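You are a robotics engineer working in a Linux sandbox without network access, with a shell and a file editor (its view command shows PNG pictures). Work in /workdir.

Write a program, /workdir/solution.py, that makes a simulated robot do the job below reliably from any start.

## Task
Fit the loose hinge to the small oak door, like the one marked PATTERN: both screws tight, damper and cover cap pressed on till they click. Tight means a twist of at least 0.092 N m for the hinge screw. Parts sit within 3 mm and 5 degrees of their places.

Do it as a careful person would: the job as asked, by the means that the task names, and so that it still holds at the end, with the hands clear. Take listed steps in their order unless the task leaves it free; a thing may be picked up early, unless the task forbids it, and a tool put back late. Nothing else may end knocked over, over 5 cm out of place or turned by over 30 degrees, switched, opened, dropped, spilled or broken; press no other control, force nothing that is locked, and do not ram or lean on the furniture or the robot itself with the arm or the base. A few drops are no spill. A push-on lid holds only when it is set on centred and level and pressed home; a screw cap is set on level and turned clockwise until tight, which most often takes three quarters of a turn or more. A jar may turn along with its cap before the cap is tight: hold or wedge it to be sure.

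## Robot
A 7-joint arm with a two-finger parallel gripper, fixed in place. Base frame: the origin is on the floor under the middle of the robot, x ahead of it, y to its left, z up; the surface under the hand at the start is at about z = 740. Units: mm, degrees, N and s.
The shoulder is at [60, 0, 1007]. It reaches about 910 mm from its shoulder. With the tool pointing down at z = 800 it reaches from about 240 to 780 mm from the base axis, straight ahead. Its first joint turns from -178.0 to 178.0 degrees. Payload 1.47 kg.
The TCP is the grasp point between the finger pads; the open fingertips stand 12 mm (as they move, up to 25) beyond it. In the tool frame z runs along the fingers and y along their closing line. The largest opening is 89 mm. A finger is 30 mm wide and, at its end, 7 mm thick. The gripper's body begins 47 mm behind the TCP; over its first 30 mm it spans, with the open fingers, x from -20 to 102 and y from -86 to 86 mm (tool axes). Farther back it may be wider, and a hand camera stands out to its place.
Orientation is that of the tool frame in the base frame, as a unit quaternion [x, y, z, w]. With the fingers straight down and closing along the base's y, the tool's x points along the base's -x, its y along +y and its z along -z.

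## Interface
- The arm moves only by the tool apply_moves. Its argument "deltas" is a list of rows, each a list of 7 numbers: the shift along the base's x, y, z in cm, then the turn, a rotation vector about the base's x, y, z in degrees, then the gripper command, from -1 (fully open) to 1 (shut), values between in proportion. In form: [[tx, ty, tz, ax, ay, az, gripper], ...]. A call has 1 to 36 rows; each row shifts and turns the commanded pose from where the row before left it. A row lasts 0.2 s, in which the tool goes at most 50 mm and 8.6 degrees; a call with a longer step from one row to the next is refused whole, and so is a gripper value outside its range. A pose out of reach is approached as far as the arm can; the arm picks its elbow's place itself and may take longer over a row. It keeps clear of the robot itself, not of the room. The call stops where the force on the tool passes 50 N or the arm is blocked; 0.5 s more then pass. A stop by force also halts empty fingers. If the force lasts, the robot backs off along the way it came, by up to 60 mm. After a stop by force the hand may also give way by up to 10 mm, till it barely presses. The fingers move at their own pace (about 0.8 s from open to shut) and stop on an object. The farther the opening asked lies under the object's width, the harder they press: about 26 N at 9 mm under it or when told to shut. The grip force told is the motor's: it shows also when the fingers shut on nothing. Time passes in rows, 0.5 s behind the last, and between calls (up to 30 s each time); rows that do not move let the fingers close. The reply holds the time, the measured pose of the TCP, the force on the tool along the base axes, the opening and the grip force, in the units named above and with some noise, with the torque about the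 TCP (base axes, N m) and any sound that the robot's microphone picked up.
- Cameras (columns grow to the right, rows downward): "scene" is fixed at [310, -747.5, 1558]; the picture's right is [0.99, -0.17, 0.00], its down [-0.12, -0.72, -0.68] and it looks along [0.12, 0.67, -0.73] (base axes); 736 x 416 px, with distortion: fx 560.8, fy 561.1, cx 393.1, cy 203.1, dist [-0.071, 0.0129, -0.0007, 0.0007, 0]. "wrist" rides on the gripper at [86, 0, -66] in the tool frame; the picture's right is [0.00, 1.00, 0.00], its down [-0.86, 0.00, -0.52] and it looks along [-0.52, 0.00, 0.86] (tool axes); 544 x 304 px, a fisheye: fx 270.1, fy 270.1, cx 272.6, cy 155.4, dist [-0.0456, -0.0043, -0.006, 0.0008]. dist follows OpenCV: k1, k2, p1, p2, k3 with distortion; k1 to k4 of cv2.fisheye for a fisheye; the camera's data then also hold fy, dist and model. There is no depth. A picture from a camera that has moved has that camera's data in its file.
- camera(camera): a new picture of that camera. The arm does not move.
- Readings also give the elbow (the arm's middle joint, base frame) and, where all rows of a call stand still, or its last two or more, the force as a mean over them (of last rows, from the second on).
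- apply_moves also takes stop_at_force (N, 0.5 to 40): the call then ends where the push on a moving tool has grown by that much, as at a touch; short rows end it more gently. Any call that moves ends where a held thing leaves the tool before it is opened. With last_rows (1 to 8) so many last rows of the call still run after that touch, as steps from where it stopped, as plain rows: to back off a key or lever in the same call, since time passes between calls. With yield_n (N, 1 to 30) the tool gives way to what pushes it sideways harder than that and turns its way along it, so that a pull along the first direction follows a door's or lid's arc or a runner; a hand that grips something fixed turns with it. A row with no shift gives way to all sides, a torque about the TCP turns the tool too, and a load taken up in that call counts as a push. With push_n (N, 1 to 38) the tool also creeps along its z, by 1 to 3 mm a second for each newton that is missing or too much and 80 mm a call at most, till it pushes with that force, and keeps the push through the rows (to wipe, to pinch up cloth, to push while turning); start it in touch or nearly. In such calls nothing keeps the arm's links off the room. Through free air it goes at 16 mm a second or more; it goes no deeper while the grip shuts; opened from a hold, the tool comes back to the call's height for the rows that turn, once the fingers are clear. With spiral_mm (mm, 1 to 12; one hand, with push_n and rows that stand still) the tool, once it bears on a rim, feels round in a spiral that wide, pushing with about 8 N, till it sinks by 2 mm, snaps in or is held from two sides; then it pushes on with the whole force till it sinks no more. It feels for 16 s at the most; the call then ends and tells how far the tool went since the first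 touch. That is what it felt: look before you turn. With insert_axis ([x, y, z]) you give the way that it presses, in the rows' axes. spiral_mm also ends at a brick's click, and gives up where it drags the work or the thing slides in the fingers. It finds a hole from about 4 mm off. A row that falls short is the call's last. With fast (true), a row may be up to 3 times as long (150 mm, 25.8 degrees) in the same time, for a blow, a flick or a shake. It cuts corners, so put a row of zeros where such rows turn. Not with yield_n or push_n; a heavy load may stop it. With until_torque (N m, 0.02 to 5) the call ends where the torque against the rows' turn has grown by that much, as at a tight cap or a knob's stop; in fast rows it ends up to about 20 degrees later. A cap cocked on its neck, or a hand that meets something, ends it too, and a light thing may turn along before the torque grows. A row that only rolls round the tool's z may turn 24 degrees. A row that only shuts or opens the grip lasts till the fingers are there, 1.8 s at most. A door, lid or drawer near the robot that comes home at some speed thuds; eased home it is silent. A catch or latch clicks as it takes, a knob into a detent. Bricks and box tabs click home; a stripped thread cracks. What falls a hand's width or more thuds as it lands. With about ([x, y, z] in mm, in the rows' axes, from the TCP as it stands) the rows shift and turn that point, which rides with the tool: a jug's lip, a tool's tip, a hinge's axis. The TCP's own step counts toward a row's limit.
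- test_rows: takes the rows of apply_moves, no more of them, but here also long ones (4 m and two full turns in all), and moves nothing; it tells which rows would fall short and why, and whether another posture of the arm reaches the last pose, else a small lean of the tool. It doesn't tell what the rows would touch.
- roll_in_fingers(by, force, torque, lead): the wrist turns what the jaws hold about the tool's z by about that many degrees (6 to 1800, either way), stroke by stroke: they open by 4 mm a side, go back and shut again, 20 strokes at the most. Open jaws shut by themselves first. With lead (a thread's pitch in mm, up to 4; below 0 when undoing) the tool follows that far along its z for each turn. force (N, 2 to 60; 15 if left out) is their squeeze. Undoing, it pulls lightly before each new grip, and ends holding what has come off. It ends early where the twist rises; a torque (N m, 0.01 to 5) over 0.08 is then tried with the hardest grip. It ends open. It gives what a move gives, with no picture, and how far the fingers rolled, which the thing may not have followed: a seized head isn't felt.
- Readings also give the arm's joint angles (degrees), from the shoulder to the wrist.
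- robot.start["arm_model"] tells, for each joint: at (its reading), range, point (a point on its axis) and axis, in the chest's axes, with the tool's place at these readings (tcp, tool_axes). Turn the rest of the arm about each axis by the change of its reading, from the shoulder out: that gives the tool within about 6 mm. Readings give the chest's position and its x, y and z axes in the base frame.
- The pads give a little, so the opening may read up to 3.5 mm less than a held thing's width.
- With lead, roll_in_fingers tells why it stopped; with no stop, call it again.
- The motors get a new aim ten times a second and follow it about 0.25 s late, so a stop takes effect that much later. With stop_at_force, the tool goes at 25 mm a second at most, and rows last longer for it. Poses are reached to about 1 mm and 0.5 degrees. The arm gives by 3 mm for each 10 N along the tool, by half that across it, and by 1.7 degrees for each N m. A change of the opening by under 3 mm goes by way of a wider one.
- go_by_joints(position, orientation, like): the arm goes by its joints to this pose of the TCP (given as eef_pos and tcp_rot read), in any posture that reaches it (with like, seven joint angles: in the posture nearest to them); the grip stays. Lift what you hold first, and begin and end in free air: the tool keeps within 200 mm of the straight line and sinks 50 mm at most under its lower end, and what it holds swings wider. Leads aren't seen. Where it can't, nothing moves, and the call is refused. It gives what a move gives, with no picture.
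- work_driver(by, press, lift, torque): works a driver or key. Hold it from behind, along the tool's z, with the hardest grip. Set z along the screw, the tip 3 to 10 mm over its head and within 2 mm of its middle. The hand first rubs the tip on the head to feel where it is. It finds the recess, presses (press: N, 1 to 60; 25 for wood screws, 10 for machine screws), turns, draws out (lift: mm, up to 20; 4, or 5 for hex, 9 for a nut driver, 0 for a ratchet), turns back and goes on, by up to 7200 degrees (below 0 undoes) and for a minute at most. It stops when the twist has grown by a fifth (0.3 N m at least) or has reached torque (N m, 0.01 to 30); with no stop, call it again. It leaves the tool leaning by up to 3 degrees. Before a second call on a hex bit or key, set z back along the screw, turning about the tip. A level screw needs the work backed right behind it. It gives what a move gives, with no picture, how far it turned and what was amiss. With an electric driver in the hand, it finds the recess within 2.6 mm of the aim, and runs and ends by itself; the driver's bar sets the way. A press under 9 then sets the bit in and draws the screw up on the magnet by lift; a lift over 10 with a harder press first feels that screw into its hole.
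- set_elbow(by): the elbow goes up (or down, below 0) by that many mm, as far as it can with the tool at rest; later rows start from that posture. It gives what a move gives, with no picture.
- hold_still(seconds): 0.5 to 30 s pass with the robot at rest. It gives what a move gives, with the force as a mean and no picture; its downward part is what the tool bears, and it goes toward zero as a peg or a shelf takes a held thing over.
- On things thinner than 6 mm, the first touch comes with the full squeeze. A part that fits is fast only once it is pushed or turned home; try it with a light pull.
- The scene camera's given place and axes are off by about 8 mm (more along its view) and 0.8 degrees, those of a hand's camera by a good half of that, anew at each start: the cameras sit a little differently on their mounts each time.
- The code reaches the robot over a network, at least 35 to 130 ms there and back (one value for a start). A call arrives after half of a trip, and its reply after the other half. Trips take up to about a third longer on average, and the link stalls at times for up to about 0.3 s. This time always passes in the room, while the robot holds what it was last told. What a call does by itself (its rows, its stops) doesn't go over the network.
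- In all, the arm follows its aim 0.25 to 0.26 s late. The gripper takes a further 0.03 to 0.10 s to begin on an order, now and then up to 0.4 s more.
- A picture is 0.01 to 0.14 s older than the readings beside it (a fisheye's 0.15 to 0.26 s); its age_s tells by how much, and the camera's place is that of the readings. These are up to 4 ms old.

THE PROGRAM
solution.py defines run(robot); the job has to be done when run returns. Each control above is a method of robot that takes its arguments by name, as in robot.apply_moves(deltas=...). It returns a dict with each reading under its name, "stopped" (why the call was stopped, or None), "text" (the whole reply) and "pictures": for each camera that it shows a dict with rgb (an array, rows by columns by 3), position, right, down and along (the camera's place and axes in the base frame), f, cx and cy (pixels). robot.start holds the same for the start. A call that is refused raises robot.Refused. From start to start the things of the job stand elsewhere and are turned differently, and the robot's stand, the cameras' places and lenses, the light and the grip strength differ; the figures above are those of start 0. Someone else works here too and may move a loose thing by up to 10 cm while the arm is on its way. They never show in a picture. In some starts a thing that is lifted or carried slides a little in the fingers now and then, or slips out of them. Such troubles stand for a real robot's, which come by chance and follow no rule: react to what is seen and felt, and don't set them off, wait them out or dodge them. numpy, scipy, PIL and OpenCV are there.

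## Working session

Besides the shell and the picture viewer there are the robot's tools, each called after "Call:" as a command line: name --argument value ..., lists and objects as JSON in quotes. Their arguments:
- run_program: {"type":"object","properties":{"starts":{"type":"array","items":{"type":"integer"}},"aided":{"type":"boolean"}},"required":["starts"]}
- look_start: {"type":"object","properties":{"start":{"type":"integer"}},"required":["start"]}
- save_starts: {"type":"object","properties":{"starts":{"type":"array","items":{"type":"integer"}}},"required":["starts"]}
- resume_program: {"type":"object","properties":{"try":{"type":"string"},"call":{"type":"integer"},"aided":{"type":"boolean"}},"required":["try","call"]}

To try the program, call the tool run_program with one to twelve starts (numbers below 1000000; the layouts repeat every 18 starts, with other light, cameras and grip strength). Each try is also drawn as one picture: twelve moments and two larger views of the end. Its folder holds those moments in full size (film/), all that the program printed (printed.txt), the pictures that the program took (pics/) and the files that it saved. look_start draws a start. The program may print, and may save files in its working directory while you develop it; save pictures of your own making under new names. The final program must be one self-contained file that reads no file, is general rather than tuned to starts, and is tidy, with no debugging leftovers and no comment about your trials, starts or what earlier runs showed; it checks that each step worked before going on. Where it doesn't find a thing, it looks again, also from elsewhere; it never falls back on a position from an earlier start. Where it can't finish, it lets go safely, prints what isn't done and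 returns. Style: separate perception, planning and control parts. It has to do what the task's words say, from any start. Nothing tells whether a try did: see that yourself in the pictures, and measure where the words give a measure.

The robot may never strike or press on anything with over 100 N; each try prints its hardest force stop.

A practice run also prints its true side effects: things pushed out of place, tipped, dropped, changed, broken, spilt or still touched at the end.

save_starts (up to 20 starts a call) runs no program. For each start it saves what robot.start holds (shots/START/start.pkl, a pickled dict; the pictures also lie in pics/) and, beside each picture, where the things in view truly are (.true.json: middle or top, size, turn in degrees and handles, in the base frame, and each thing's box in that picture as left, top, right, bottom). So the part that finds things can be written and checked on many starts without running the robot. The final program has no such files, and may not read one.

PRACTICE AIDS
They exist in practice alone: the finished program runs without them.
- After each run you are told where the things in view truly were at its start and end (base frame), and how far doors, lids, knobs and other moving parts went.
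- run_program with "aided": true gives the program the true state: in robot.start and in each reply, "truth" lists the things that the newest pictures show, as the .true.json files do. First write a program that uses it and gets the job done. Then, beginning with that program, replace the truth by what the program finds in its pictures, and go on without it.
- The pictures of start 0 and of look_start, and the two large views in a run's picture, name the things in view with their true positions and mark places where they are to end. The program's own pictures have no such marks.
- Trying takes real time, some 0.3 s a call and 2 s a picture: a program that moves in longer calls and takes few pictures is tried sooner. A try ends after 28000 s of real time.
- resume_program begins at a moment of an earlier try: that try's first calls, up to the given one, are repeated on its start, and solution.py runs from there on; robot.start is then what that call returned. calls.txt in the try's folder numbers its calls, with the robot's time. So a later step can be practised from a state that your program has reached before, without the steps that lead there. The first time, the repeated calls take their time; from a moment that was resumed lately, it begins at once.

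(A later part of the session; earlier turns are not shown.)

```bash
cd /workdir && cat src/40* src/41*
```

```text
# ======================================================================================================================
# Control
# ======================================================================================================================

class Arm:
    """Moves the hand, and keeps track of the pose and the opening that it was last told."""

    def __init__(self, robot):
        self.robot, self.reading, self.camera = robot, robot.start, Camera()
        self.aim, self.opening = self.tool, FULL_GAP

    @property
    def tool(self):
        return pose(self.reading["eef_pos"], Rotation.from_quat(self.reading["tcp_rot"]).as_matrix())

    @property
    def gap(self):
        return self.reading["finger_gap"]

    @property
    def clicked(self):
        return any(sound in self.reading.get("heard", "") for sound in ("snap", "click"))

    @property
    def load(self):
        """The upward force on the hand."""
        return self.reading.get("mean force", self.reading["wrist_force"])[2]

    def _take(self, reply, poses, guarded=False):
        """Take in the reply to a move through the poses; True where it went to its end."""
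        self.reading, stopped = reply, reply["stopped"]
        if not stopped and "out of reach" not in reply["text"]:
            self.aim = poses[-1]
            return True
        tool = self.tool
        passed = [self.aim] + [step for pair in zip([self.aim, *poses], poses) for step in between(*pair, 6)]
        nearest = min(passed, key=lambda step: distance(step, tool) + 40 * np.linalg.norm((step - tool)[:3, :3]))
        self.aim = nearest if "the row's line" in (stopped or "") else tool
        if "left the tool" in (stopped or ""):
            raise Trouble("it slipped out of the fingers")
        if not (stopped and guarded):
            raise Trouble(f"the arm did not get there ({stopped or 'out of reach'})")
        return False

    def move(self, *path, step=45, swing=8.4, rest=0, **guard):
        """Follow a path of poses and finger openings, in rows of at most step mm and swing degrees, then rest some rows.

        Returns False where the guard ended the move early.
        """
        states = [(self.aim, self.opening)]
        for goal in path:
            tool, opening = states[-1]
            if np.isscalar(goal):
                states.append((tool, goal))
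            else:
                count = max(distance(tool, goal) / step, norm(rotvec(goal[:3, :3] @ tool[:3, :3].T)) / swing)
                states += [(passed, opening) for passed in between(tool, goal, int(np.ceil(count - 1e-3)))]
        states += states[-1:] * rest
        for at in range(1, len(states), 36):
            tools, openings = zip(*states[at:at + 36])
            rows = [[*((last - first)[:3, 3] / 10).tolist(), *rotvec(last[:3, :3] @ first[:3, :3].T).tolist(),
                     float(np.clip(1 - 2 * opening / FULL_GAP, -1, 1))]
                    for first, last, opening in zip([self.aim, *tools], tools, openings)]
            self.opening = openings[-1]
            if not self._take(self.robot.apply_moves(deltas=rows, **guard), tools, bool(guard)):
                return False
        return True

    def swing(self, path, posture):
        """Go to the path's end by the joints, or along the path where that is refused."""
        try:
            self._take(self.robot.go_by_joints(position=path[-1][:3, 3].tolist(), like=posture.tolist(),
                                               orientation=Rotation.from_matrix(path[-1][:3, :3]).as_quat().tolist()), path)
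        except self.robot.Refused:
            self.move(*path[::3], path[-1])

    def lift(self, height, **options):
        return self.move(shift(z=height) @ self.aim, **options)

    def touch(self, depth, force=4):
        """Go down slowly by at most depth; True at a touch.

        Each stop shifts the commanded pose a little, unannounced; so the aim is first drawn towards the measured pose.
        """
        start, self.aim = self.aim, between(self.aim, self.tool, 2)[0]
        return not self.move(shift(z=-1) @ start, shift(z=-depth) @ start, step=max(0.6, depth / 28), stop_at_force=force)

    def grip(self, opening):
        if opening != self.opening:
            self.move(opening)

    def look(self):
        self.move(self.aim, rest=1)
        return View(self.robot.camera(camera="wrist")["pictures"]["wrist"], self.camera, self.reading["eef_pos"], self.gap)

    def overview(self):
        return View(self.robot.camera(camera="scene")["pictures"]["scene"], Camera())


SURVEY_SPOTS = ((-190, -170), (-190, 90), (-190, 330), (20, 350), (220, 320), (220, 60), (90, -170))
SEARCH = np.array([pose(0.6 * count ** 0.5 * rot(137.5 * count * Z) @ X) for count in (0, *range(24))])   # an even spiral


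class Worker:
    """Looks for things, picks them up, carries them and puts them down."""

    def __init__(self, robot):
        self.arm, self.kinematics = Arm(robot), Kinematics(robot.start)
        self.scene = self.held = self.hold = self.held_width = None
        self.failed_picks = []

    def planner(self, without=None):
        return Planner(self.kinematics, self.scene.terrain(without or self.held))

    def travel(self, tool, via=()):
        """Go to a pose. A held thing goes slowly and low, by way of the via points, and comes down feeling its way."""
        arm, planner = self.arm, self.planner()
        angles, points, path = arm.reading["joint angles"], hand_points(round(arm.gap)), None
        if self.held:
            points = np.vstack([points, apply(inverse(self.hold), self.held.shape.cloud(8))])
            paths = (planner.carriage(angles, arm.aim, tool, points, via[:count]) for count in range(len(via), -1, -1))
            path = next((path for path in paths if path is not None), None)
        if path is None:
            swing, posture = planner.route(angles, arm.aim, tool, points)
            arm.move(swing[0])
            arm.swing(swing, posture)
        else:
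            arm.move(*path, step=21)
        arm.move(tool, **{"step": 5, "stop_at_force": 6} if self.held else {})

    def look_at(self, point, reach, count, twist=0):
        views = []
        for tool in self.planner().views(point, reach, count, twist):
            self.travel(tool)
            self.arm.grip(FULL_GAP)
            views.append(self.arm.look())
        return views

    def survey(self, twist=0):
        return [view for x, y in SURVEY_SPOTS for view in self.look_at(apply(self.scene.jig, (x, y, 25)), 290, 1, twist)]

    def get_bearings(self):
        """Find the jig, calibrate the hand's camera on it, and see roughly where the parts are."""
        views = []
        for attempt in range(4):
            self.scene = Scene(guess_jig([self.arm.overview(), *views])[attempt % 2])
            self.arm.camera.mount = CAMERA_MOUNT
            views = self.look_at(apply(self.scene.jig, (20, 70, 45)), 340, 4, 10 * attempt)
            jig, score = find_jig(views) if views else (None, 0)
            if score > 0.7:
                break
        else:
            raise Trouble("the door in its jig was not found")
        self.scene = Scene(jig)
        views += self.survey()
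        self.arm.camera.tint = table_tint(views, jig)
        close = self.look_at(apply(jig, (-10, 20, 33)), 170, 3)
        self.scene = Scene(calibrate(jig, views + close, (3, 2, 1.5, 1, 1))[0])
        for thing in self.scene.parts:
            for point, _ in self.scene.sightings(thing, views)[:1]:
                thing.frame = self.scene.recognise(thing, views, point)[1]

    def leads(self, thing):
        """Points at which to look for the thing: where it was last seen, round about there, then all over the table."""
        if thing.frame is not None:
            yield thing.middle
            around = self.look_at(thing.middle, 260, 4)
            yield from (point for point, _ in self.scene.sightings(thing, around)[:3])
        for twist in (0, 20):
            views = self.look_at(apply(self.scene.jig, (20, 70, 45)), 300, 3, twist) + self.survey(twist)
            yield from (point for point, _ in self.scene.sightings(thing, views)[:5])

    def locate(self, thing):
        """Measure in close views where the thing is."""
        best = (0, None)
        for point in self.leads(thing):
            views = self.look_at(point, 185 if thing is self.scene.hinge else 160, 3)
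            best = max(best, self.scene.examine(thing, views, point), key=score_of)
            if best[0] > thing.sure:
                break
        if best[0] < 0.75 * thing.sure:
            raise Trouble(f"the {thing.shape.name} was not found")
        thing.frame = best[1]

    def choose(self, thing, grips, suits):
        """The best grip that has not failed there yet and whose hold suits what is to follow, or None."""
        def failed(tool):
            return any(distance(tool, other) < 2.5 and np.abs(tool - other)[:3, :3].max() < 0.1 for other in self.failed_picks)

        possible = self.planner(thing).grips(thing, grips)
        return next((grip for grip in possible if not failed(thing.frame @ grip.hold) and suits(grip.hold)), None)

    def close_in(self, thing, hover):
        """Go to the hover pose, and make sure that the thing is still below."""
        self.travel(hover)
        views, frame = best_views([self.arm.look()], thing.middle, self.scene.terrain(thing)), thing.frame
        if views and not shows(views, thing.shape, frame):
            self.locate(thing)
            if distance(thing.frame, frame) > 3:
                raise Trouble(f"the {thing.shape.name} is no longer where it was")
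            self.travel(hover)

    def pick(self, thing, grip, exact=True):
        arm, tool = self.arm, thing.frame @ grip.hold
        arm.grip(grip.width + grip.spare)
        self.close_in(thing, backed_off(tool, grip.hover))
        arm.grip(grip.width + grip.spare)
        grazing = self.scene.terrain(thing).clearance([tool], hand_points(grip.width), 0)[0] < 1
        if arm.move(shift(z=3 * grazing) @ tool, step=4, stop_at_force=6) and grazing:
            arm.touch(6, 3)
        if distance(arm.tool, tool) < 4:
            arm.grip(0)
        if arm.opening or arm.gap < 3 or (exact and abs(arm.gap - grip.width) > 2):
            self.failed_picks.append(tool)
            raise Trouble(f"the fingers did not get hold of the {thing.shape.name}")
        self.held, self.hold, self.held_width = thing, lined_up(inverse(thing.frame) @ arm.tool, thing.shape), grip.width
        arm.lift(12, step=4)

    def rearrange(self, thing):
        """Move a part to free table, and turn it as far towards upright as one grip allows."""
        planner = self.planner(thing)
        for grips in makeshift_grips(thing):
            if grip := self.choose(thing, grips, lambda hold: planner.parking(thing, lined_up(hold, thing.shape)) is not None):
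                self.pick(thing, grip, exact=False)
                return self.park()
        self.failed_picks.clear()
        raise Trouble(f"the {thing.shape.name} cannot be gripped where it is")

    def fetch(self, thing, suits):
        """Pick a located part up with a hold that suits what is to follow; where none can be had, move it first."""
        for _ in range(5):
            if grip := self.choose(thing, working_grips(thing), suits):
                return self.pick(thing, grip)
            self.rearrange(thing)
            self.locate(thing)
        raise Trouble(f"the {thing.shape.name} does not come to lie well")

    @property
    def held_frame(self):
        return self.arm.tool @ inverse(self.hold)

    def lower(self, frame, start, force):
        """Lower the held thing from start mm over a frame until it bears; returns how far above the frame it stopped."""
        arm, goal = self.arm, frame @ self.hold
        arm.lift(max(0, goal[2, 3] + start - arm.aim[2, 3]))
        if arm.move(shift(z=start) @ goal, step=5, stop_at_force=6):
            arm.touch(start + 3 + force / 3, force)
        return arm.tool[2, 3] - goal[2, 3]

    def release(self, spare=10, hover=HOVER):
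        self.held.frame, self.held = self.held_frame, None
        self.arm.grip(self.arm.gap + spare)
        self.arm.move(backed_off(self.arm.aim, hover), step=12)

    def measure_hold(self, frame):
        """Find out anew how the held thing sits in the fingers, by a look and a touch on bare ground."""
        proving, floor = self.planner().proving(self.held.shape, frame, self.hold)
        self.travel(shift(z=25) @ proving @ self.hold)
        view = self.arm.look()
        if not self.arm.touch(55, 3):
            raise Trouble(f"the {self.held.shape.name} has slid too far in the fingers")
        self.hold = fit_hold(self.held.shape, self.hold, view, (view.tool - self.arm.tool)[2, 3], floor)
        self.arm.lift(10)
        if not self.planner().free([shift(z=1) @ frame @ self.hold], self.held_width, 0)[0]:
            raise Trouble(f"the {self.held.shape.name} has slid too far in the fingers")

    def approaches(self, frame, hover, via=()):
        """Bring the held thing over a frame and yield places to try round it, measuring the hold anew now and then."""
        self.travel(shift(z=hover) @ frame @ self.hold, [apply(self.scene.jig, (x, y, 0)) for x, y in via])
        view = self.arm.look()
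        if abs(self.arm.gap - self.held_width) > 2.5:
            raise Trouble(f"the {self.held.shape.name} is no longer held properly")
        if shows([view], self.held.shape, self.held_frame):
            yield from frame @ SEARCH[:5]
        for count in (12, len(SEARCH)):
            self.measure_hold(frame)
            self.travel(shift(z=hover) @ frame @ self.hold)
            yield from frame @ SEARCH[:count]
        raise Trouble(f"the {self.held.shape.name} does not go into place")

    def insert(self, frame, start, force, slack, via=()):
        """Lower the held thing into a frame, until it bears within slack of it."""
        for place in self.approaches(frame, start + 8, via):
            if abs(self.lower(place, start, force)) < slack:
                return

    def park(self):
        """Put the held thing down: the screwdriver into its stand, a part on free table, upright if the hold allows."""
        if self.held is self.scene.driver:
            self.insert(self.scene.jig @ DRIVER_PLACE, 60, 5, 20)
            return self.release(18, 66)
        planner = self.planner()
        if (frame := planner.parking(self.held, self.hold)) is not None:
            self.travel(shift(z=12) @ frame @ self.hold)
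            if self.lower(frame, 6, 3) < -3:
                self.arm.touch(HOVER)
        else:
            spot = planner.parking_spots(self.held)[0]
            self.travel(pose(spot + 100 * Z, hand_down(self.kinematics.azimuth(spot))))
            self.arm.touch(90)
        return self.release()

    def recover(self):
        """After a Trouble, get the hand empty and clear."""
        arm = self.arm
        arm.move(rest=2)
        if self.held and arm.gap < 2:
            fall = self.scene.terrain(self.held).above(apply(self.held_frame, self.held.shape.middle))
            self.held.frame, self.held = shift(z=5 - fall) @ self.held_frame, None
        if not self.held:
            arm.grip(min(arm.gap + 8, FULL_GAP))
        arm.move(self.kinematics.within_reach(shift(z=15) @ arm.aim), step=8)
        if self.held:
            self.park()

    def withdraw(self, home):
        self.recover()
        self.travel(home)
        self.arm.grip(FULL_GAP)
```

```bash
cd /workdir && cat src/50* src/90*; for f in hooks.py all.py main.py mk.sh lg.sh ed.py lab.py; do echo "#### $f"; cat dev/$f; done
```

```text
# ======================================================================================================================
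# The job
# ======================================================================================================================

LEAD, THREAD, RECESS = 2.0, 10, 3   # the screw's advance in a turn, its way in, and the depth of its cross
HEAD = 2                            # from the middle of the screw's head to its top
TIGHT = 0.25                        # N m, with a good margin over what the hinge screw needs


def helix(frame, turns, hold, push=0.0, floor=-np.inf):
    """Tool poses that turn a screw in from its frame, pressing on by push mm but sinking no lower than floor."""
    return [frame @ shift(z=max(floor, LEAD * (angle - turns[0]) / 360 - push)) @ turn(z=angle) @ hold for angle in turns]


class Job:
    """The steps of fitting the hinge. Each checks its own result and may be run again after a Trouble."""

    def __init__(self, worker):
        self.worker, self.arm, self.scene = worker, worker.arm, worker.scene
        self.holes = {screw: self.scene.jig @ place for screw, place in zip(self.scene.screws, SCREW_PLACES)}
        self.proud = {}        # how far each started screw still stands out
        self.fast = set()      # the screws that are tight and the clips that have clicked

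    def fits_at(self, thing, frame):
        """A test of whether a hold lets the hand put the thing in that frame and open there."""
        planner = self.worker.planner(thing)
        return lambda hold: planner.free([frame @ hold, shift(z=HOVER) @ frame @ hold], GRIPS[thing.shape][0].width + 10).all()

    def way_in(self, goal):
        """Points (x, y in the jig's frame) that lead the hand over bare wood, past both hinges, to the goal's y."""
        x, y, _ = apply(inverse(self.scene.jig), self.arm.tool[:3, 3])
        if x < -20:
            return [(x, 90), (40, 80), (40, goal)] if goal else [(min(x, -130), 90)] * int(y > 130)
        return [(65, 220)] * int(y > 220) + [(65, 120)] * int(y > 120) + [(40, goal)] * bool(goal)

    def seat_hinge(self):
        worker, hinge, place = self.worker, self.scene.hinge, self.scene.jig @ HINGE_PLACE
        for _ in range(4):
            worker.locate(hinge)
            if distance(hinge.frame, place) < 2 and angle_between(hinge.frame[:3, 0], place[:3, 0]) < 2.5:
                return
            worker.fetch(hinge, self.fits_at(hinge, place))
            worker.insert(place, 15, 8, 2, self.way_in(0))
            worker.release()
        raise Trouble("the hinge does not sit square in its hole")

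    def bites(self):
        """Whether the held screw withstands a light pull."""
        seated = self.arm.tool
        self.arm.move(shift(z=2.5) @ seated, rest=3)
        load = self.arm.load
        self.arm.move(seated)
        return load < -2

    def start_screw(self, screw, hole):
        """Set a screw into its hole and turn it with the fingers until its thread bites."""
        worker, planner, mouth = self.worker, self.worker.planner(screw), shift(z=THREAD) @ hole
        worker.locate(screw)
        worker.fetch(screw, lambda hold: len(planner.stroke(mouth, hold, 18)) > 5)
        turns = planner.stroke(mouth, worker.hold, 18)[:19]
        if len(turns) < 3:
            raise Trouble("the screw cannot be turned as it is held")
        mouth, turns = mouth @ turn(z=turns[0]), turns - turns[0]
        for place in worker.approaches(mouth, 14, self.way_in((inverse(self.scene.jig) @ hole)[1, 3])):
            height = worker.lower(place, 6, 3)
            if abs(height) < 1.6:
                self.proud[screw] = THREAD - LEAD * np.ptp(turns) / 360
                self.arm.move(*helix(place, turns, worker.hold, push=2 - height))
                if self.bites():
                    return worker.release(8, 14)
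                del self.proud[screw]
                self.arm.move(*helix(shift(z=6) @ place, turns, worker.hold)[::-1])

    def finger_stroke(self, screw, hole):
        """The most upright hold, just clear of the flange, with which the fingers can turn the screw, and its turns."""
        planner = self.worker.planner(screw)
        holds = [shift(z=-1.3) @ pinch(0, pitch) for pitch in range(0, 31, 5)]
        strokes = [planner.stroke(hole, hold, 15) for hold in holds]
        best = np.argmax([len(turns) * 0.85 ** index for index, turns in enumerate(strokes)])
        if len(strokes[best]) < 3:
            raise Trouble("the fingers cannot turn the screw there")
        return holds[best], strokes[best]

    def feel_head(self, screw, hole, above):
        """Measure with the shut fingertips how far the screw stands out."""
        self.arm.move(above, 3)
        self.arm.touch(THREAD + 8)
        tips = inverse(hole) @ self.arm.tool @ shift(z=fingertip(0))
        self.proud[screw] = tips[:3, 3] @ tips[:3, 2] / tips[2, 2] - HEAD
        screw.frame = shift(z=self.proud[screw]) @ hole
        self.arm.move(above, 15)
        if self.proud[screw] < -1.5:
            del self.proud[screw]
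            raise Trouble("the screw is not in its hole")

    def run_down(self, screw, hole):
        """Turn the started screw in with the fingers, as deep as they get it."""
        hold, turns = self.finger_stroke(screw, hole)
        upright = hold[2, 2] < -0.9999
        swing, least, sunk = (20, -0.5, 2.7) if upright else (8.4, 2.5, 5)
        turns = turns[::2] if upright else turns
        above = shift(z=THREAD + 8) @ hole @ turn(z=turns[0]) @ hold
        self.worker.travel(above)
        for _ in range(5):
            for proud in np.arange(self.proud[screw], max(least, self.proud[screw] - 6), -LEAD * np.ptp(turns) / 360):
                height = max(0, proud - sunk)
                back = [shift(z=height + 2) @ hole @ turn(z=angle) @ hold for angle in turns[::-1]]
                self.arm.move(shift(z=-2) @ back[-1], 0, *helix(shift(z=height) @ hole, turns, hold, 1, -height), 15, *back,
                              swing=swing)
            self.feel_head(screw, hole, above)
            if self.proud[screw] < least + 1.7:
                return
        raise Trouble("the screw does not go down")

    def set_screw(self, screw):
        if screw not in self.proud:
            self.start_screw(screw, self.holes[screw])
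        self.arm.grip(15)
        self.run_down(screw, self.holes[screw])

    def drive(self, screw, hole):
        """Turn the screw with the held screwdriver, in quarter turns, until the twist says that it is tight."""
        worker, proud = self.worker, max(0, self.proud[screw])
        bottom = shift(z=HEAD - RECESS) @ hole
        turns = worker.planner().stroke(bottom, worker.hold, 27)
        if len(turns) < 13:
            raise Trouble("the screwdriver cannot be turned as it is held")
        turns = turns[len(turns) // 2 - 6:][:13]
        bottom, turns, clear = bottom @ turn(z=turns[0]), turns - turns[0], proud + RECESS + 3
        for place in worker.approaches(bottom, 14):
            for _ in range(int(4 * (proud + 1.5) / LEAD)):
                height = worker.lower(place, clear, 4)
                if not -2 < height < proud + RECESS + 1:
                    break
                if not self.arm.move(*helix(place, turns, worker.hold, 3 - height), swing=3.8, until_torque=TIGHT):
                    self.fast.add(screw)
                    return self.arm.lift(14, step=4)
                engaged = (worker.held_frame - place)[2, 3] < proud + 1
                self.arm.move(*helix(shift(z=clear + 1) @ place, turns, worker.hold)[::-1], step=4)
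                if not engaged:
                    break

    def tighten(self):
        worker, driver = self.worker, self.scene.driver
        planner, loose = worker.planner(driver), [screw for screw in self.holes if screw not in self.fast]
        if not loose:
            return
        grip = worker.choose(driver, GRIPS[DRIVER],
                             lambda hold: all(len(planner.stroke(self.holes[screw], hold, 27)) > 14 for screw in loose))
        if grip is None:
            raise Trouble("the screwdriver cannot be gripped")
        worker.pick(driver, grip)
        for screw in loose:
            self.drive(screw, self.holes[screw])
        worker.park()

    def clip_on(self, clip, offset):
        """Press the damper or the cap onto the hinge's arm until it clicks, and see that it stays."""
        worker, hinge = self.worker, self.scene.hinge
        if clip is self.scene.damper:
            worker.locate(hinge)
        seat = hinge.frame @ offset
        worker.locate(clip)
        worker.fetch(clip, self.fits_at(clip, seat))
        for place in worker.approaches(seat, 24):
            worker.lower(place, 11, 20)
            if self.arm.clicked:
                break
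        worker.release()
        if not shows(worker.look_at(clip.middle, 160, 2), clip.shape, seat):
            raise Trouble(f"the {clip.shape.name} did not stay on")

    def steps(self):
        return [("seat the hinge", self.seat_hinge),
                ("set the first screw", partial(self.set_screw, self.scene.screws[0])),
                ("set the second screw", partial(self.set_screw, self.scene.screws[1])),
                ("tighten the screws", self.tighten),
                ("press the damper on", partial(self.clip_on, self.scene.damper, DAMPER_PLACE)),
                ("press the cover cap on", partial(self.clip_on, self.scene.cap, CAP_PLACE))]


def persist(worker, name, step, tries=7):
    """Run a step until it works, with the hand made empty and clear before each new try; False if it never does."""
    for attempt in range(tries):
        try:
            if attempt:
                worker.recover()
            step()
            return True
        except Trouble as trouble:
            print(f"While trying to {name}: {trouble}.")
    return False


def run(robot):
    worker = Worker(robot)
    home = worker.arm.tool
    if not persist(worker, "find the work", worker.get_bearings, 2):
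        print("Not done: the whole job.")
        return
    undone = list(itertools.dropwhile(lambda step: persist(worker, *step), Job(worker).steps()))
    persist(worker, "withdraw", partial(worker.withdraw, home), 3)
    print(f"Not done: {', '.join(name for name, _ in undone)}." if undone else "The hinge is fitted.")
#### hooks.py
# development hooks, exec'd after the sources
import pickle,time,os,traceback
np.set_printoptions(precision=2,suppress=True,linewidth=200)
DEV=dict(call=0,pics=[],truth={},worker=None,job=None,log=None,t0=time.time(),last=None,verbose=False)
def show(T): return np.r_[T[:3,3],Rotation.from_matrix(T[:3,:3]).as_euler('ZYX',degrees=True)].round(1)
def inj(T): return show(inverse(DEV['worker'].scene.jig)@T)
def say(*a):
    if DEV['verbose']: print('[%d]'%DEV['call'],*a)
    if DEV['log']: print('####','[%d]'%DEV['call'],*a,file=DEV['log'],flush=True)
class Spy:
    def __init__(s,robot): s._r=robot;DEV['log']=open('log.txt','w');s.start=dict(robot.start);s.Refused=robot.Refused
    def __getattr__(s,name):
        def call(**k):
            try: r=getattr(s._r,name)(**k)
            except s.Refused as e: say('REFUSED',name,e);raise
            DEV['call']+=1;w=DEV['worker']
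            if name=='camera':
                p=dict(r['pictures'][k['camera']]);p['truth']=r.get('truth');p['read']=DEV['last'];p['call']=DEV['call']
                p['tag']=[f.name for f in traceback.extract_stack()[-7:-2]]
                if w and w.held: p['held']=w.held.shape.name;p['hold']=w.hold
                if w and w.scene: p['frames']=[t.frame for t in w.scene.parts+[w.scene.driver]]
                DEV['pics'].append(p)
            elif 'eef_pos' in r:
                DEV['last']={a:b for a,b in r.items() if a not in('pictures','truth')}
                T=pose(r['eef_pos'],Rotation.from_quat(r['tcp_rot']).as_matrix());T=inverse(w.scene.jig)@T if w and w.scene else T
                d=np.array(k.get('deltas',[[0]*7]));ex=[l[:110] for l in r['text'].split('\n') if l.startswith(('heard','stopped','out of'))]
                txt=' '.join(map(str,(DEV['call'],r['clock'],name[:5],len(d),(d[:,:6].sum(0)*[10,10,10,1,1,1]).round(1).tolist(),{a:b for a,b in k.items() if a not in('deltas','position','orientation','like')} or '','->',T[:3,3].round(1).tolist(),'hd %.0f'%heading_of(T),'F',r.get('mean force',r['wrist_force']),'Mz',r['torque'][2],'gap',r['finger_gap'],'q',np.round(r['joint angles']).astype(int).tolist(),[e.replace("the force on the tool changed by as much as was asked; the commanded pose now lies on the","force") for e in ex] or '')))
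                print(txt,file=DEV['log'],flush=True)
                if DEV['verbose']>1: print(txt)
            return r
        return call
def true(name,near=None):
    key={'hinge':'loose','screw':'hinge screw','screwdriver':'driver'}.get(name,name)
    for p in DEV['pics'][::-1][:3]:
        ts=[t for t in p['truth'] or [] if key in t['name']]
        if ts:
            t=min(ts,key=lambda t:norm(t['centre']-near)) if near is not None else ts[0];J=DEV['worker'].scene.jig
            return 'true %s yaw %.0f tilt %s'%(apply(inverse(J),t['centre']).round(1),wrap(t['yaw']-show(J)[3]),t['tilt'])
    return ''
def after(cls,name,fn):
    old=getattr(cls,name) if isinstance(cls,type) else cls[name]
    def new(*a,**k):
        r=old(*a,**k);fn(r,*a,**k);return r
    setattr(cls,name,new) if isinstance(cls,type) else cls.__setitem__(name,new)
def mid(shape,fr): return apply(inverse(DEV['worker'].scene.jig)@fr,shape.middle).round(1)
after(Scene,'examine',lambda r,s,t,v,p:say('examine',t.shape.name,'at',apply(inverse(s.jig),p).round(),'%.2f'%r[0],*(() if r[1] is None else (inj(r[1]),'mid',mid(t.shape,r[1]))),true(t.shape.name,p)))
after(globals(),'shows',lambda r,v,sh,f:say('shows',sh.name,r,'%.2f'%edge_scores(sh,level_shifts(1,.5)@f,v,.3).max(),'mid',mid(sh,f),true(sh.name,f[:3,3])))
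after(Job,'bites',lambda r,j:say('bites',r))
after(Job,'feel_head',lambda r,j,s,*a:say('proud %.1f'%j.proud[s]))
after(Job,'finger_stroke',lambda r,*a:say('finger pitch %.0f stroke %.0f'%(angle_between(r[0][:3,2],-Z),np.ptp(r[1]))))
after(Job,'drive',lambda r,*a:say('tight'))
after(Worker,'choose',lambda g,w,t,*a,**k:say('grip',t.shape.name,g and (show(g.hold@turn(x=180)),g.width,g.spare,round(g.cost))))
after(Worker,'lower',lambda h,w,fr,*a,**k:say('lower',w.held.shape.name,'%.1f'%h,(inverse(fr)@w.arm.tool@inverse(w.hold))[:2,3],w.arm.reading.get('heard','')))
after(globals(),'fit_hold',lambda r,sh,h,v,*a:say('hold',sh.name,'change',show(h@inverse(r)),'mid',mid(sh,v.tool@inverse(r)),true(sh.name,v.tool[:3,3])))
def checkpoint(tag):
    w,j=DEV['worker'],DEV['job'];s=w.scene
    if DEV['pics'] and DEV['pics'][-1]['call']==DEV['call']: w.arm.move(w.arm.aim,rest=1)
    things=s.parts+[s.driver]
    pickle.dump(dict(jig=s.jig,cam=vars(w.arm.camera),frames=[t.frame for t in things],kin=vars(w.kinematics),aim=w.arm.aim,opening=w.arm.opening,hold=w.hold,held=things.index(w.held) if w.held else None,
        proud={things.index(k):v for k,v in j.proud.items()} if j else {},fast=[things.index(k) for k in j.fast] if j else []),open('state_%d.pkl'%DEV['call'],'wb'))
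    say('==',tag,'clock',w.arm.reading['clock'],'real %.0f'%(time.time()-DEV['t0']))
def restore(robot,run,call):
    st=pickle.load(open(f'/workdir/runs/{run}/state_{call}.pkl','rb'));spy=Spy(robot);spy.start['arm_model']=pickle.load(open('/workdir/shots/0/start.pkl','rb'))['arm_model']
    w=DEV['worker']=Worker(spy);vars(w.kinematics).update(st['kin']);vars(w.arm.camera).update(st['cam']);w.scene=Scene(st['jig']);things=w.scene.parts+[w.scene.driver]
    for t,f in zip(things,st['frames']): t.frame=f
    w.arm.aim,w.arm.opening,w.hold=st['aim'],st['opening'],st['hold'];w.held=None if st['held'] is None else things[st['held']];DEV['call']=call
    j=DEV['job']=Job(w);j.proud={things[k]:v for k,v in st['proud'].items()};j.fast={things[k] for k in st.get('fast',[])};return w,j
def dump():
    w=DEV['worker'];pickle.dump(DEV['pics'],open('pics.pkl','wb'))
    if w.scene: pickle.dump((w.scene.jig,w.arm.camera.mount,w.arm.camera.tint),open('cal.pkl','wb'))

after(Worker,'__init__',lambda r,w,*a:DEV.update(worker=w))
after(Job,'__init__',lambda r,j,*a:DEV.update(job=j))
_persist,_run=persist,run
def persist(w,name,*a):
    if w.scene: checkpoint(name)
    return _persist(w,name,*a)
_print=print
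def print(*a,**k):
    _print(*a,**k)
    if 'file' not in k and DEV['log'] and str(a[0]).startswith(('While','Not')): _print('####',*a,file=DEV['log'],flush=True)
def run(robot):
    try: _run(Spy(robot))
    except Exception: traceback.print_exc(file=__import__('sys').stdout,limit=-4)
    say('real %.0f'%(time.time()-DEV['t0']));dump()
#### all.py
import glob
for _f in sorted(glob.glob('/workdir/src/[0-9]*.py'))+['/workdir/dev/hooks.py']: exec(compile(open(_f).read(),_f,'exec'))
#### main.py
exec(open('/workdir/dev/all.py').read())
#### mk.sh
#!/bin/bash
# mk.sh RUN CALL FIRST [LAST] [extra code]
cat > /workdir/solution.py <<EOT
exec(open('/workdir/dev/all.py').read())
def run(robot):
    w,j=restore(robot,'$1',$2);DEV['verbose']=1
    $5
    try:
        for step in j.steps()[$3:$4]:
            if not persist(w,*step): break
    except Exception: traceback.print_exc(file=__import__('sys').stdout,limit=-3)
    checkpoint('end');dump()
EOT
#### lg.sh
#!/bin/bash
# lg.sh RUN [FROM TO]: notes only, or all lines between two calls
if [ -z "$2" ]; then grep -h '^####' /workdir/runs/$1/log.txt | cut -c6-190 | sed -E 's/ +/ /g; s/\[ /[/g; s/\. /  /g; s/ +/ /g'
else awk -v a=$2 -v b=$3 '$1+0==$1{n=$1} n>=a&&n<=b' /workdir/runs/$1/log.txt | sed -E "s/the commanded pose/CP/; s/, / /g; s/-?0\.0 -?0\.0 -?0\.0\]/]/; s/'stop_at_force': /F/; s/ +/ /g" | cut -c1-210; fi
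#### ed.py
def sub(f,a,b):
    import glob
    f=glob.glob(f'/workdir/src/{f}_*.py')[0] if f.isdigit() else f
    s=open(f).read();assert s.count(a)==1,(f,s.count(a),a);open(f,'w').write(s.replace(a,b))
def between(f,a,b,new):
    "replace from the start of a up to the start of b (None: end of file)"
    import glob
    f=glob.glob(f'/workdir/src/{f}_*.py')[0] if f.isdigit() else f
    s=open(f).read();assert s.count(a)==1,(f,s.count(a),a);i=s.index(a);j=len(s) if b is None else s.index(b,i+1)
    open(f,'w').write(s[:i]+new+s[j:])
#### lab.py
import glob,pickle,time,sys,os
for f in sorted(glob.glob('/workdir/src/[0-8]*.py')): exec(compile(open(f).read(),f,'exec'))
np.set_printoptions(precision=2,suppress=True,linewidth=200)
RUN={int(d.split('start')[1]):d for d in sorted(glob.glob('/workdir/runs/01[789]_*'))}
def load(run,cal=True):
    run=RUN.get(run,run);V=[];jig=None;mount=CAMERA_MOUNT
    tint=None
    if cal: jig,mount,*tint=pickle.load(open(run+'/cal.pkl','rb'))
    cam=Camera();cam.mount=mount
    for p in pickle.load(open(run+'/pics.pkl','rb')):
        if p['model']!='fisheye': continue
        v=View(p,cam,p['read']['eef_pos'],p['read']['finger_gap']);v.tag=p.get('tag');v.truth=p.get('truth');v.p=p;V.append(v)
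    if tint: cam.tint=tint[0]
    elif cal and len(V)>10: cam.tint=table_tint(V,jig)
    return V,jig
def crop(v,c,half,size=300,draw=(),img=None,gamma=.75):
    "crop of +-half mm round point c, with shapes drawn"
    p=v.project(np.asarray(c,float));s=size/(2*half*v.scale(c));M=np.array([[s,0,size/2-s*p[0]],[0,s,size/2-s*p[1]]])
    im=cv2.warpAffine((255*(v.rgb/255.)**gamma).astype(np.uint8) if img is None else img,M,(size,size),flags=cv2.INTER_CUBIC)
    if im.ndim==2: im=np.dstack([im]*3)
    for (sh,fr),col in zip(draw,[(255,0,0),(0,255,0),(255,255,0),(0,255,255)]*9):
        for q in traced(sh,fr,v)[1]*s+M[:,2]: cv2.circle(im,(int(q[0]*16),int(q[1]*16)),9,col,-1,cv2.LINE_8,4)
    return im
def label(im,t): cv2.putText(im,str(t),(2,12),0,.42,(255,255,0),1);return im
def sheet(ims,cols,name='m.png'):
    ims=list(ims)
    while len(ims)%cols: ims.append(ims[0]*0)
    cv2.imwrite('/workdir/pics/'+name,np.vstack([np.hstack(ims[i:i+cols]) for i in range(0,len(ims),cols)])[...,::-1])
def show(T): return np.r_[T[:3,3],Rotation.from_matrix(T[:3,:3]).as_euler('ZYX',degrees=True)]
def groups(V):
    "close-up triples with the truth of their thing"
    V=[v for v in V if v.tag not in('survey','hole','driver')];out=[]
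    for v in V:
        ts=[t for t in v.truth if t['name']==v.tag]
        if not ts: continue
        t=min(ts,key=lambda t:norm(v.project(t['centre'])-v.centre))
        if norm(v.project(t['centre'])-v.centre)>60: continue
        if out and out[-1][0]['centre']==t['centre']: out[-1][1].append(v)
        else: out.append((t,[v]))
    return [o for o in out if len(o[1])>1]
def refine_shape(shape,cases,free,reach=1.5,prior=2.,mount=False):
    "cases: (frame, views). Returns the shape's parameter changes with their sigmas."
    nb,nr,nd=len(shape.boxes),len(shape.rings),len(shape.rods);n=6*nb+4*nr+7*nd;H=np.eye(n)/prior**2;g=np.zeros(n)
    for frame,views in cases:
        A=[];Bm=[];E=[];Wt=[]
        for v in views:
            P,N,off,w=match_edges(shape,frame,v,reach)
            if not len(P): continue
            f=lambda Q,fr=frame:(v.project(apply(fr,Q))*N).sum(1)
            e=f(P)-off;d=np.stack([(f(P+.01*a)-f(P))/.01 for a in np.eye(3)],1);J=np.zeros((len(P),n));used=np.zeros(len(P),bool)
            for k,r in enumerate(shape.rings):
                on=(abs(norm(P-r[:3])-r[3])<1e-6)&(abs(P[:,2]-r[2])<1e-6);o=6*nb+4*k;used|=on
                J[on,o:o+3]=d[on];J[on,o+3]=(d*unit(P-r[:3])).sum(1)[on]
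            for k,b in enumerate(shape.boxes):
                b=np.reshape(b,(3,2));on=abs(P[:,:,None]-b)<1e-6;ok=(on.any(2).sum(1)==2)&((P>b[:,0]-1e-6)&(P<b[:,1]+1e-6)).all(1)&~used;used|=ok
                J[ok,6*k:6*k+6]=(on*d[:,:,None]).reshape(-1,6)[ok]
            for k,(a,b,r) in enumerate(shape.rods):
                a=np.array(a,float);u=b-a;t=(P-a)@u/(u@u);q=P-a-t[:,None]*u;on=(abs(norm(q)-r)<1e-6)&(t>-1e-6)&(t<1+1e-6)&~used;o=6*nb+4*nr+7*k;used|=on
                J[on,o:o+7]=np.c_[d*(1-t[:,None]),d*t[:,None],(d*unit(q)).sum(1)][on]
            K=[(f(P,nudge(frame,.01*np.eye(6)[k],pose(apply(frame,shape.middle))))-f(P))/.01 for k in free]
            if mount: K+=[(f(P,v.frame@inverse(nudge(v.frame,.01*s))@frame)-f(P))/.01 for s in np.eye(6)]
            A.append(J);Bm.append(np.stack(K,1));E.append(e);Wt.append(w/(1+(e/(.7*reach))**2)/2)
        A,Bm,E,Wt=map(np.concatenate,(A,Bm,E,Wt));s=np.sqrt(Wt)[:,None];A=A*s;Bm=Bm*s;E=E*s[:,0]
        A=A-Bm@np.linalg.lstsq(Bm,A,rcond=None)[0];H+=A.T@A;g+=A.T@E
    x=-np.linalg.solve(H,g);sg=np.sqrt(1/np.diag(H));R=lambda a:tuple(np.round(a,1).tolist())
    new=Shape(shape.name,tuple(R(b+x[6*k:6*k+6]) for k,b in enumerate(shape.boxes)),tuple(R(r+x[6*nb+4*k:][:4]) for k,r in enumerate(shape.rings)),
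      tuple((R(a+y[:3]),R(b+y[3:6]),round(float(r+y[6]),1)) for k,(a,b,r) in enumerate(shape.rods) for y in [x[6*nb+4*nr+7*k:]]),spacing=shape.spacing)
    for k,b in enumerate(new.boxes): print(shape.boxes[k],b,sg[6*k:6*k+6])
    print(new.rings,new.rods)
    return new
def truths(V,key):
    out={}
    for v in V:
        for t in v.truth:
            if key in t['name']: out[tuple(t['centre'])]=t
    return list(out.values())
```

```bash
cd /workdir && dev/lg.sh 026_start7 | cut -c1-220 | head -170
```

```text
[45] == seat the hinge clock 60.4 real 53
[54] examine hinge at [205 314 11.] 2.02 [180.2 338.8 14.8 134.7 -14.3 0.1] mid [205.3 313.4 10.7] true [206.6 313.3 10.9] yaw 45 tilt 14
[54] grip hinge (array([-32.2, 0 , 34.6, 0 , 20 , -0 ]), 18, 16, 24)
[58] shows hinge True 1.18 mid [205.3 313.4 10.7] true [206.6 313.3 10.9] yaw 45 tilt 14
[64] shows hinge True 0.97 mid [-35.2 -0.9 58.9] true [-36.2 -0.9 58.9] yaw -90 tilt 1
[66] lower hinge 0.1 [0.19 0.14] 
[82] examine hinge at [-35 -0 36.] 2.04 [-0.1 0.1 31.8 0.2 -0.1 0.2] mid [-35.7 -0 36.5] true [-36.2 0.1 35.9] yaw -90 tilt 0
[83] == set the first screw clock 113.5 real 85
[92] examine screw at [-123 -74 8.] 0.00 true [-160.2 -39 2.9] yaw -173 tilt 79
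[113] examine screw at [-164 -38 2.] 2.27 [-164.5 -34.4 5.1 133 80 0 ] mid [-160 -39.2 3.9] true [-160.2 -39 2.9] yaw -173 tilt 79
[113] grip screw None
[113] grip screw None
[113] grip screw (array([-21.2, 0.3, -2.8, 163.2, 79.6, -16.5]), 9, 12, 37)
[117] shows screw True 0.56 mid [-160 -39.2 3.9] true [-160.2 -39 2.9] yaw -173 tilt 79
[124] lower screw -0.1 [0.06 0.05] 
[136] examine screw at [-139 -146 4.] 2.18 [-145.1 -142.6 5.1 147 80 -0 ] mid [-139.5 -146.2 3.9] true [-139.1 -146 2.9] yaw -162 tilt 79
[136] grip screw (array([-18.6, -0 , 15.3, 180 , 20 , -0 ]), 9, 12, 60)
[140] shows screw True 0.50 mid [-139.5 -146.2 3.9] true [-139.1 -146 2.9] yaw -162 tilt 79
[149] shows screw True 0.51 mid [6.6 23.3 51.5] true [6.8 23.1 50.9] yaw -27 tilt 1
[151] lower screw 1.1 [-0.08 0.5 ] 
While trying to set the first screw: the arm did not get there (out of reach).
While trying to set the first screw: it slipped out of the fingers.
While trying to set the first screw: it slipped out of the fingers.
[159] finger pitch 0 stroke 82
[180] proud 3.5
[193] proud -0.3
[193] == set the second screw clock 342.8 real 210
[207] examine screw at [125 -243 46.] 1.52 [118.8 -247.6 47.1 -164 80 0 ] mid [125.1 -245.8 45.9] true [140.9 -118.8 7.9] yaw -177 tilt 0
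[207] grip screw None
[207] grip screw None
[207] grip screw (array([-18.9, 0.5, 10.4, -158.1, 79.2, 21.6]), 9, 12, 44)
[213] shows screw False 0.12 mid [125.1 -245.8 45.9] true [140.9 -118.8 7.9] yaw -177 tilt 0
[227] examine screw at [125 -246 46.] 1.52 [119.1 -247.7 47.1 -164 80 0 ] mid [125.4 -245.9 45.9] true [140.9 -118.8 7.9] yaw -177 tilt 0
While trying to set the second screw: the fingers did not get hold of the screw.
[253] examine screw at [125 -246 46.] 1.54 [119.4 -247.5 47.1 -164 80 0 ] mid [125.7 -245.7 45.9] true [140.9 -118.8 7.9] yaw -177 tilt 0
[253] grip screw None
[253] grip screw None
[253] grip screw (array([-18.9, 0.5, 10.4, 21.9, -79.2, -21.6]), 9, 12, 44)
[259] shows screw True 0.23 mid [125.7 -245.7 45.9] true [140.9 -118.8 7.9] yaw -177 tilt 0
While trying to set the second screw: the fingers did not get hold of the screw.
[278] examine screw at [126 -246 46.] 1.54 [118.7 -247.2 47.1 -167 80 -0 ] mid [125.1 -245.7 45.9] true [140.9 -118.8 7.9] yaw -177 tilt 0
[278] grip screw None
[278] grip screw None
[278] grip screw (array([-18.9, -0.4, 10.4, -16.8, -79.6, 16.5]), 9, 12, 44)
[284] shows screw True 0.22 mid [125.1 -245.7 45.9] true [140.9 -118.8 7.9] yaw -177 tilt 0
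While trying to set the second screw: the fingers did not get hold of the screw.
[303] examine screw at [125 -246 46.] 1.54 [119.3 -247.2 47.1 -167 80 -0 ] mid [125.7 -245.7 45.9] true [140.9 -118.8 7.9] yaw -177 tilt 0
[303] grip screw None
[303] grip screw None
[303] grip screw (array([-19.5, -1.4, 7.2, -53.1, -73.7, 51.9]), 11, 12, 48)
[309] shows screw False 0.13 mid [125.7 -245.7 45.9] true [140.9 -118.8 7.9] yaw -177 tilt 0
[323] examine screw at [126 -246 46.] 1.53 [119 -247.8 47.1 -164 80 0 ] mid [125.4 -246 45.9] true [140.9 -118.8 7.9] yaw -177 tilt 0
While trying to set the second screw: the fingers did not get hold of the screw.
[348] examine screw at [125 -246 46.] 1.53 [119.3 -247.5 47.1 -164 80 0 ] mid [125.6 -245.6 45.9] true [140.9 -118.8 7.9] yaw -177 tilt 0
[348] grip screw None
[348] grip screw None
[348] grip screw (array([-18.9, -2.9, 10.4, -58.8, -71.2, 57.4]), 11, 12, 52)
[354] shows screw False 0.05 mid [125.6 -245.6 45.9] true [140.9 -118.8 7.9] yaw -177 tilt 0
[366] examine screw at [126 -246 46.] 1.53 [119.2 -247.1 47.1 -164 80 0 ] mid [125.6 -245.3 45.9] true [140.9 -118.8 7.9] yaw -177 tilt 0
While trying to set the second screw: the fingers did not get hold of the screw.
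[389] examine screw at [126 -245 46.] 1.49 [117.8 -245.6 47.1 -177 80 0 ] mid [124.4 -245.3 45.9] true [140.9 -118.8 7.9] yaw -177 tilt 0
[389] grip screw (array([-18.6, -0 , 15.3, 180 , 20 , -0 ]), 9, 7, 65)
[393] shows screw True 0.28 mid [124.4 -245.3 45.9] true [140.9 -118.8 7.9] yaw -177 tilt 0
While trying to set the second screw: the fingers did not get hold of the screw.
[413] examine screw at [124 -245 46.] 1.51 [119.2 -247.6 47.1 -163 80 0 ] mid [125.5 -245.7 45.9] true [140.9 -118.8 7.9] yaw -177 tilt 0
[413] grip screw None
[413] grip screw None
[413] grip screw (array([-24.3, -0.2, 0.6, 5.6, -59.9, -5.9]), 9, 12, 57)
[419] shows screw False 0.19 mid [125.5 -245.7 45.9] true [140.9 -118.8 7.9] yaw -177 tilt 0
[431] examine screw at [126 -246 46.] 1.53 [119.3 -247.3 47.1 -164 80 0 ] mid [125.6 -245.4 45.9] true [140.9 -118.8 7.9] yaw -177 tilt 0
While trying to set the second screw: the fingers did not get hold of the screw.
[438] == withdraw clock 720.8 real 398
Not done: set the second screw, tighten the screws, press the damper on, press the cover cap on.
[444] real 402
```

```bash
cd /workdir && dev/lg.sh 026_start7 140 162; echo; dev/lg.sh 026_start12 | cut -c1-200 | head -40; ls runs/026_start7 runs/026_start7/film | head -40
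```

```text
141 185.7 apply 8 [0.0 0.0 -29.0 ] {F6} -> [-154.8 -136.6 29.5] hd -33 F [0.3 -1.4 0.4] Mz -0.01 gap 20.9 q [-44 46 1 158 -8 -84 -5] 
142 188.8 apply 12 [-0.1 0.2 -6.2 0.0 -0.1 0.0] {F3} -> [-155.5 -135.7 25.3] hd -33 F [0.3 0.7 0.9] Mz 0.0 gap 20.9 q [-44 47 1 158 -8 -85 -5] ['stopped in row 12: force r']
143 189.9 apply 1 [0.0 0.0 0.0 ] -> [-155.5 -135.8 25.3] hd -33 F [-0.22 -0.08 -0.06] Mz 0.01 gap 8.6 q [-44 47 1 158 -8 -85 -5] 
144 191.3 apply 3 [0.0 0.0 12.0 ] -> [-155.2 -136.3 37.4] hd -33 F [1.1 -0.1 -0.6] Mz 0.0 gap 8.6 q [-44 44 1 159 -8 -83 -5] 
145 199.2 apply 36 [140.0 162.7 55.0 -75.3 63.9 131.8] -> [-14.7 25.8 92.3] hd 131 F [0.0 -0.2 0.0] Mz 0.0 gap 8.6 q [24 31 -42 106 -157 -34 21] 
146 200.1 apply 2 [7.8 9.0 -0.3 -4.4 3.3 7.0] -> [-6.9 35.4 91.2] hd 139 F [-0.1 -0.4 -0.8] Mz 0.0 gap 8.6 q [29 36 -47 102 -156 -37 16] 
147 201.5 apply 4 [0.0 0.0 -17.2 ] {F6} -> [-6.8 35.0 73.6] hd 139 F [0.6 0.0 -0.6] Mz -0.03 gap 8.6 q [28 37 -45 103 -154 -35 15] 
148 202.3 apply 1 [0.0 0.0 0.0 ] -> [-6.6 34.9 74.0] hd 139 F [0.37 -0.27 -0.16] Mz -0.01 gap 8.6 q [28 37 -45 103 -154 -35 15] 
#### [149] shows screw True 0.51 mid [ 6.6 23.3 51.5] true [ 6.8 23.1 50.9] yaw -27 tilt 1
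150 203.3 apply 2 [0.0 0.0 -8.0 ] {F6} -> [-7.0 35.3 65.8] hd 139 F [0.6 -1.2 -0.3] Mz 0.0 gap 8.6 q [27 38 -45 103 -154 -34 14] 
151 206.2 apply 16 [-0.2 0.2 -9.5 -0.0 -0.2 0.0] {F3} -> [-7.1 36.2 61.9] hd 139 F [0.2 1.3 -0.4] Mz 0.01 gap 8.6 q [28 38 -45 104 -154 -32 14] ['stopped in row 12: force r']
#### [151] lower screw 1.1 [-0.08 0.5 ] 
152 209.8 apply 19 [31.0 -10.6 -2.7 0.0 -0.0 -135.0] -> [19.8 35.8 61.7] hd 41 F [2.3 2.4 -0.6] Mz -0.02 gap 8.6 q [5 84 -66 24 -131 -96 122] ['out of reach approached as far as the arm can: row 15 (row 15: joi
#### While trying to set the first screw: the arm did not get there (out of reach).
153 210.8 apply 2 [0.0 0.0 0.0 ] -> [19.7 35.8 61.7] hd 41 F [1.99 2.0 0.03] Mz -0.06 gap 8.6 q [5 84 -66 24 -131 -96 122] 
154 212.3 apply 2 [0.0 0.0 15.0 ] -> [18.5 34.3 79.6] hd 41 F [0.3 -0.6 -0.1] Mz 0.02 gap 0.0 q [6 82 -65 28 -133 -96 120] ['stopped in row 2: the held thing left the tool; CP is now the measured one']
#### While trying to set the first screw: it slipped out of the fingers.
155 213.0 apply 2 [0.0 0.0 0.0 ] -> [18.6 34.3 79.1] hd 41 F [-0.04 -0.12 -0.53] Mz -0.02 gap 0.0 q [6 82 -65 28 -133 -96 120] ['stopped in row 1: the held thing left the tool; CP is now the measured one']
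#### While trying to set the first screw: it slipped out of the fingers.
156 214.0 apply 2 [0.0 0.0 0.0 ] -> [18.6 34.3 79.2] hd 41 F [0.02 0.12 -0.24] Mz -0.01 gap 0.0 q [6 82 -65 28 -133 -96 120] 
157 214.9 apply 1 [0.0 0.0 0.0 ] -> [18.6 34.3 79.1] hd 41 F [-0.14 0.01 -0.16] Mz 0.02 gap 8.0 q [6 82 -65 28 -133 -96 120] 
158 216.7 apply 2 [0.0 0.0 15.0 ] -> [17.8 34.6 93.9] hd 41 F [-0.9 0.4 -0.5] Mz -0.03 gap 8.0 q [5 79 -56 27 -142 -96 122] 
159 217.7 apply 1 [0.0 0.0 0.0 ] -> [17.8 34.6 93.9] hd 41 F [0.03 -0.07 -0.11] Mz 0.01 gap 14.9 q [5 79 -56 27 -142 -96 122] 
#### [159] finger pitch 0 stroke 82
160 218.8 apply 1 [0.0 0.0 7.6 ] -> [17.6 33.7 102.2] hd 41 F [-0.3 -0.4 -0.8] Mz -0.03 gap 14.9 q [4 78 -53 27 -145 -96 122] 
161 224.0 go_by 1 [0 0 0 0 0 0] -> [6.7 24.1 101.5] hd 79 F [-0.3 0.6 0.1] Mz 0.01 gap 14.9 q [-13 17 2 118 -1 45 -90] 
162 224.9 apply 1 [0.0 0.0 -25.0 ] -> [6.8 23.2 76.0] hd 79 F [-0.7 -0.3 0.7] Mz 0.02 gap 14.9 q [-13 20 2 118 -1 42 -90] 

[45] == seat the hinge clock 55.8 real 52
[54] examine hinge at [68 348 12.] 2.00 [50.7 379.3 13.9 117.6 -9.8 0.2] mid [67.4 347.4 12.5] true [68.4 347.3 13 ] yaw 28 tilt 10
[54] grip hinge (array([-80., 0., 34., 180., 0., 0.]), 18, 16, 25)
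[58] shows hinge True 0.89 mid [67.4 347.4 12.5] true [68.4 347.3 13 ] yaw 28 tilt 10
[65] shows hinge True 0.70 mid [-35.5 0.6 58.1] true [-36.3 0.2 58 ] yaw -90 tilt 1
[67] lower hinge -0.2 [-0.27 -0.28] 
[79] examine hinge at [-36 -0 36.] 2.08 [-0.1 -0.3 31.3 -0.1 0 0.3] mid [-35.8 -0.3 36.2] true [-36.3 0.2 36 ] yaw -90 tilt 0
[80] == set the first screw clock 108.0 real 85
[89] examine screw at [-157 -65 8.] 2.10 [-156.9 -64.4 15 3 0 0 ] mid [-156.9 -64.4 8.3] true [-157.3 -63.9 8 ] yaw 120 tilt 0
[89] grip screw (array([0., 0., 19., -30., 0., -0.]), 9, 12, 0)
[93] shows screw True 0.65 mid [-156.9 -64.4 8.3] true [-157.3 -63.9 8 ] yaw 120 tilt 0
[100] shows screw False 0.19 mid [4.5 25.1 52.7] true [4.7 25.2 53 ] yaw -135 tilt 4
[104] hold screw change [-0.5 0.3 -0.6 -0 0 -0 ] mid [52.4 69.1 63.5] true [51.6 69.3 64 ] yaw -135 tilt 4
[109] lower screw -0.1 [-0.08 0.16] 
[112] bites True
[115] finger pitch 0 stroke 82
[136] proud 3.9
[150] proud -0.2
[150] == set the second screw clock 285.8 real 184
[164] examine screw at [128 -241 46.] 1.51 [120.3 -246.7 47.1 -167 80 0 ] mid [126.7 -245.3 45.9] true [67.8 -180.7 8 ] yaw -173 tilt 0
[164] grip screw (array([-18.6, -0 , 15.3, 180 , 20 , -0 ]), 9, 12, 60)
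[168] shows screw True 0.25 mid [126.7 -245.3 45.9] true [67.8 -180.7 8 ] yaw -173 tilt 0
While trying to set the second screw: the fingers did not get hold of the screw.
[188] examine screw at [127 -245 46.] 1.51 [119.6 -247 47.1 -167 80 0 ] mid [126 -245.5 45.9] true [67.8 -180.7 8 ] yaw -173 tilt 0
[188] grip screw None
[188] grip screw None
[188] grip screw (array([-18.9, -0.4, 10.4, -16.8, -79.6, 16.5]), 9, 12, 44)
[192] shows screw False 0.16 mid [126 -245.5 45.9] true [67.8 -180.7 8 ] yaw -173 tilt 0
[206] examine screw at [126 -246 46.] 1.53 [119.1 -247.1 47.1 -167 80 0 ] mid [125.5 -245.6 45.9] true [67.8 -180.7 8 ] yaw -173 tilt 0
While trying to set the second screw: the fingers did not get hold of the screw.
[231] examine screw at [126 -246 46.] 1.51 [118.9 -247.2 47.1 -167 80 0 ] mid [125.3 -245.7 45.9] true [67.8 -180.7 8 ] yaw -173 tilt 0
[231] grip screw None
[231] grip screw None
[231] grip screw (array([-18.9, 0.9, 10.5, 35.3, -77.8, -34.7]), 10, 12, 45)
[235] shows screw True 0.31 mid [125.3 -245.7 45.9] true [67.8 -180.7 8 ] yaw -173 tilt 0
While trying to set the second screw: the fingers did not get hold of the screw.
[254] examine screw at [125 -246 46.] 1.50 [119.4 -247.1 47.1 -167 80 0 ] mid [125.8 -245.6 45.9] true [67.8 -180.7 8 ] yaw -173 tilt 0
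[254] grip screw None
[254] grip screw None
[254] grip screw (array([-18.9, 0.9, 10.5, -144.7, 77.8, 34.7]), 10, 12, 45)
runs/026_start7:
cal.pkl
calls.txt
film
film.png
log.txt
pics
pics.pkl
printed.txt
solution.py
state_193.pkl
state_438.pkl
state_45.pkl
state_83.pkl

runs/026_start7/film:
00_0s.png
01_32s.png
02_60s.png
03_101s.png
04_127s.png
05_181s.png
06_224s.png
07_322s.png
08_400s.png
09_548s.png
10_642s.png
11_732s.png
```

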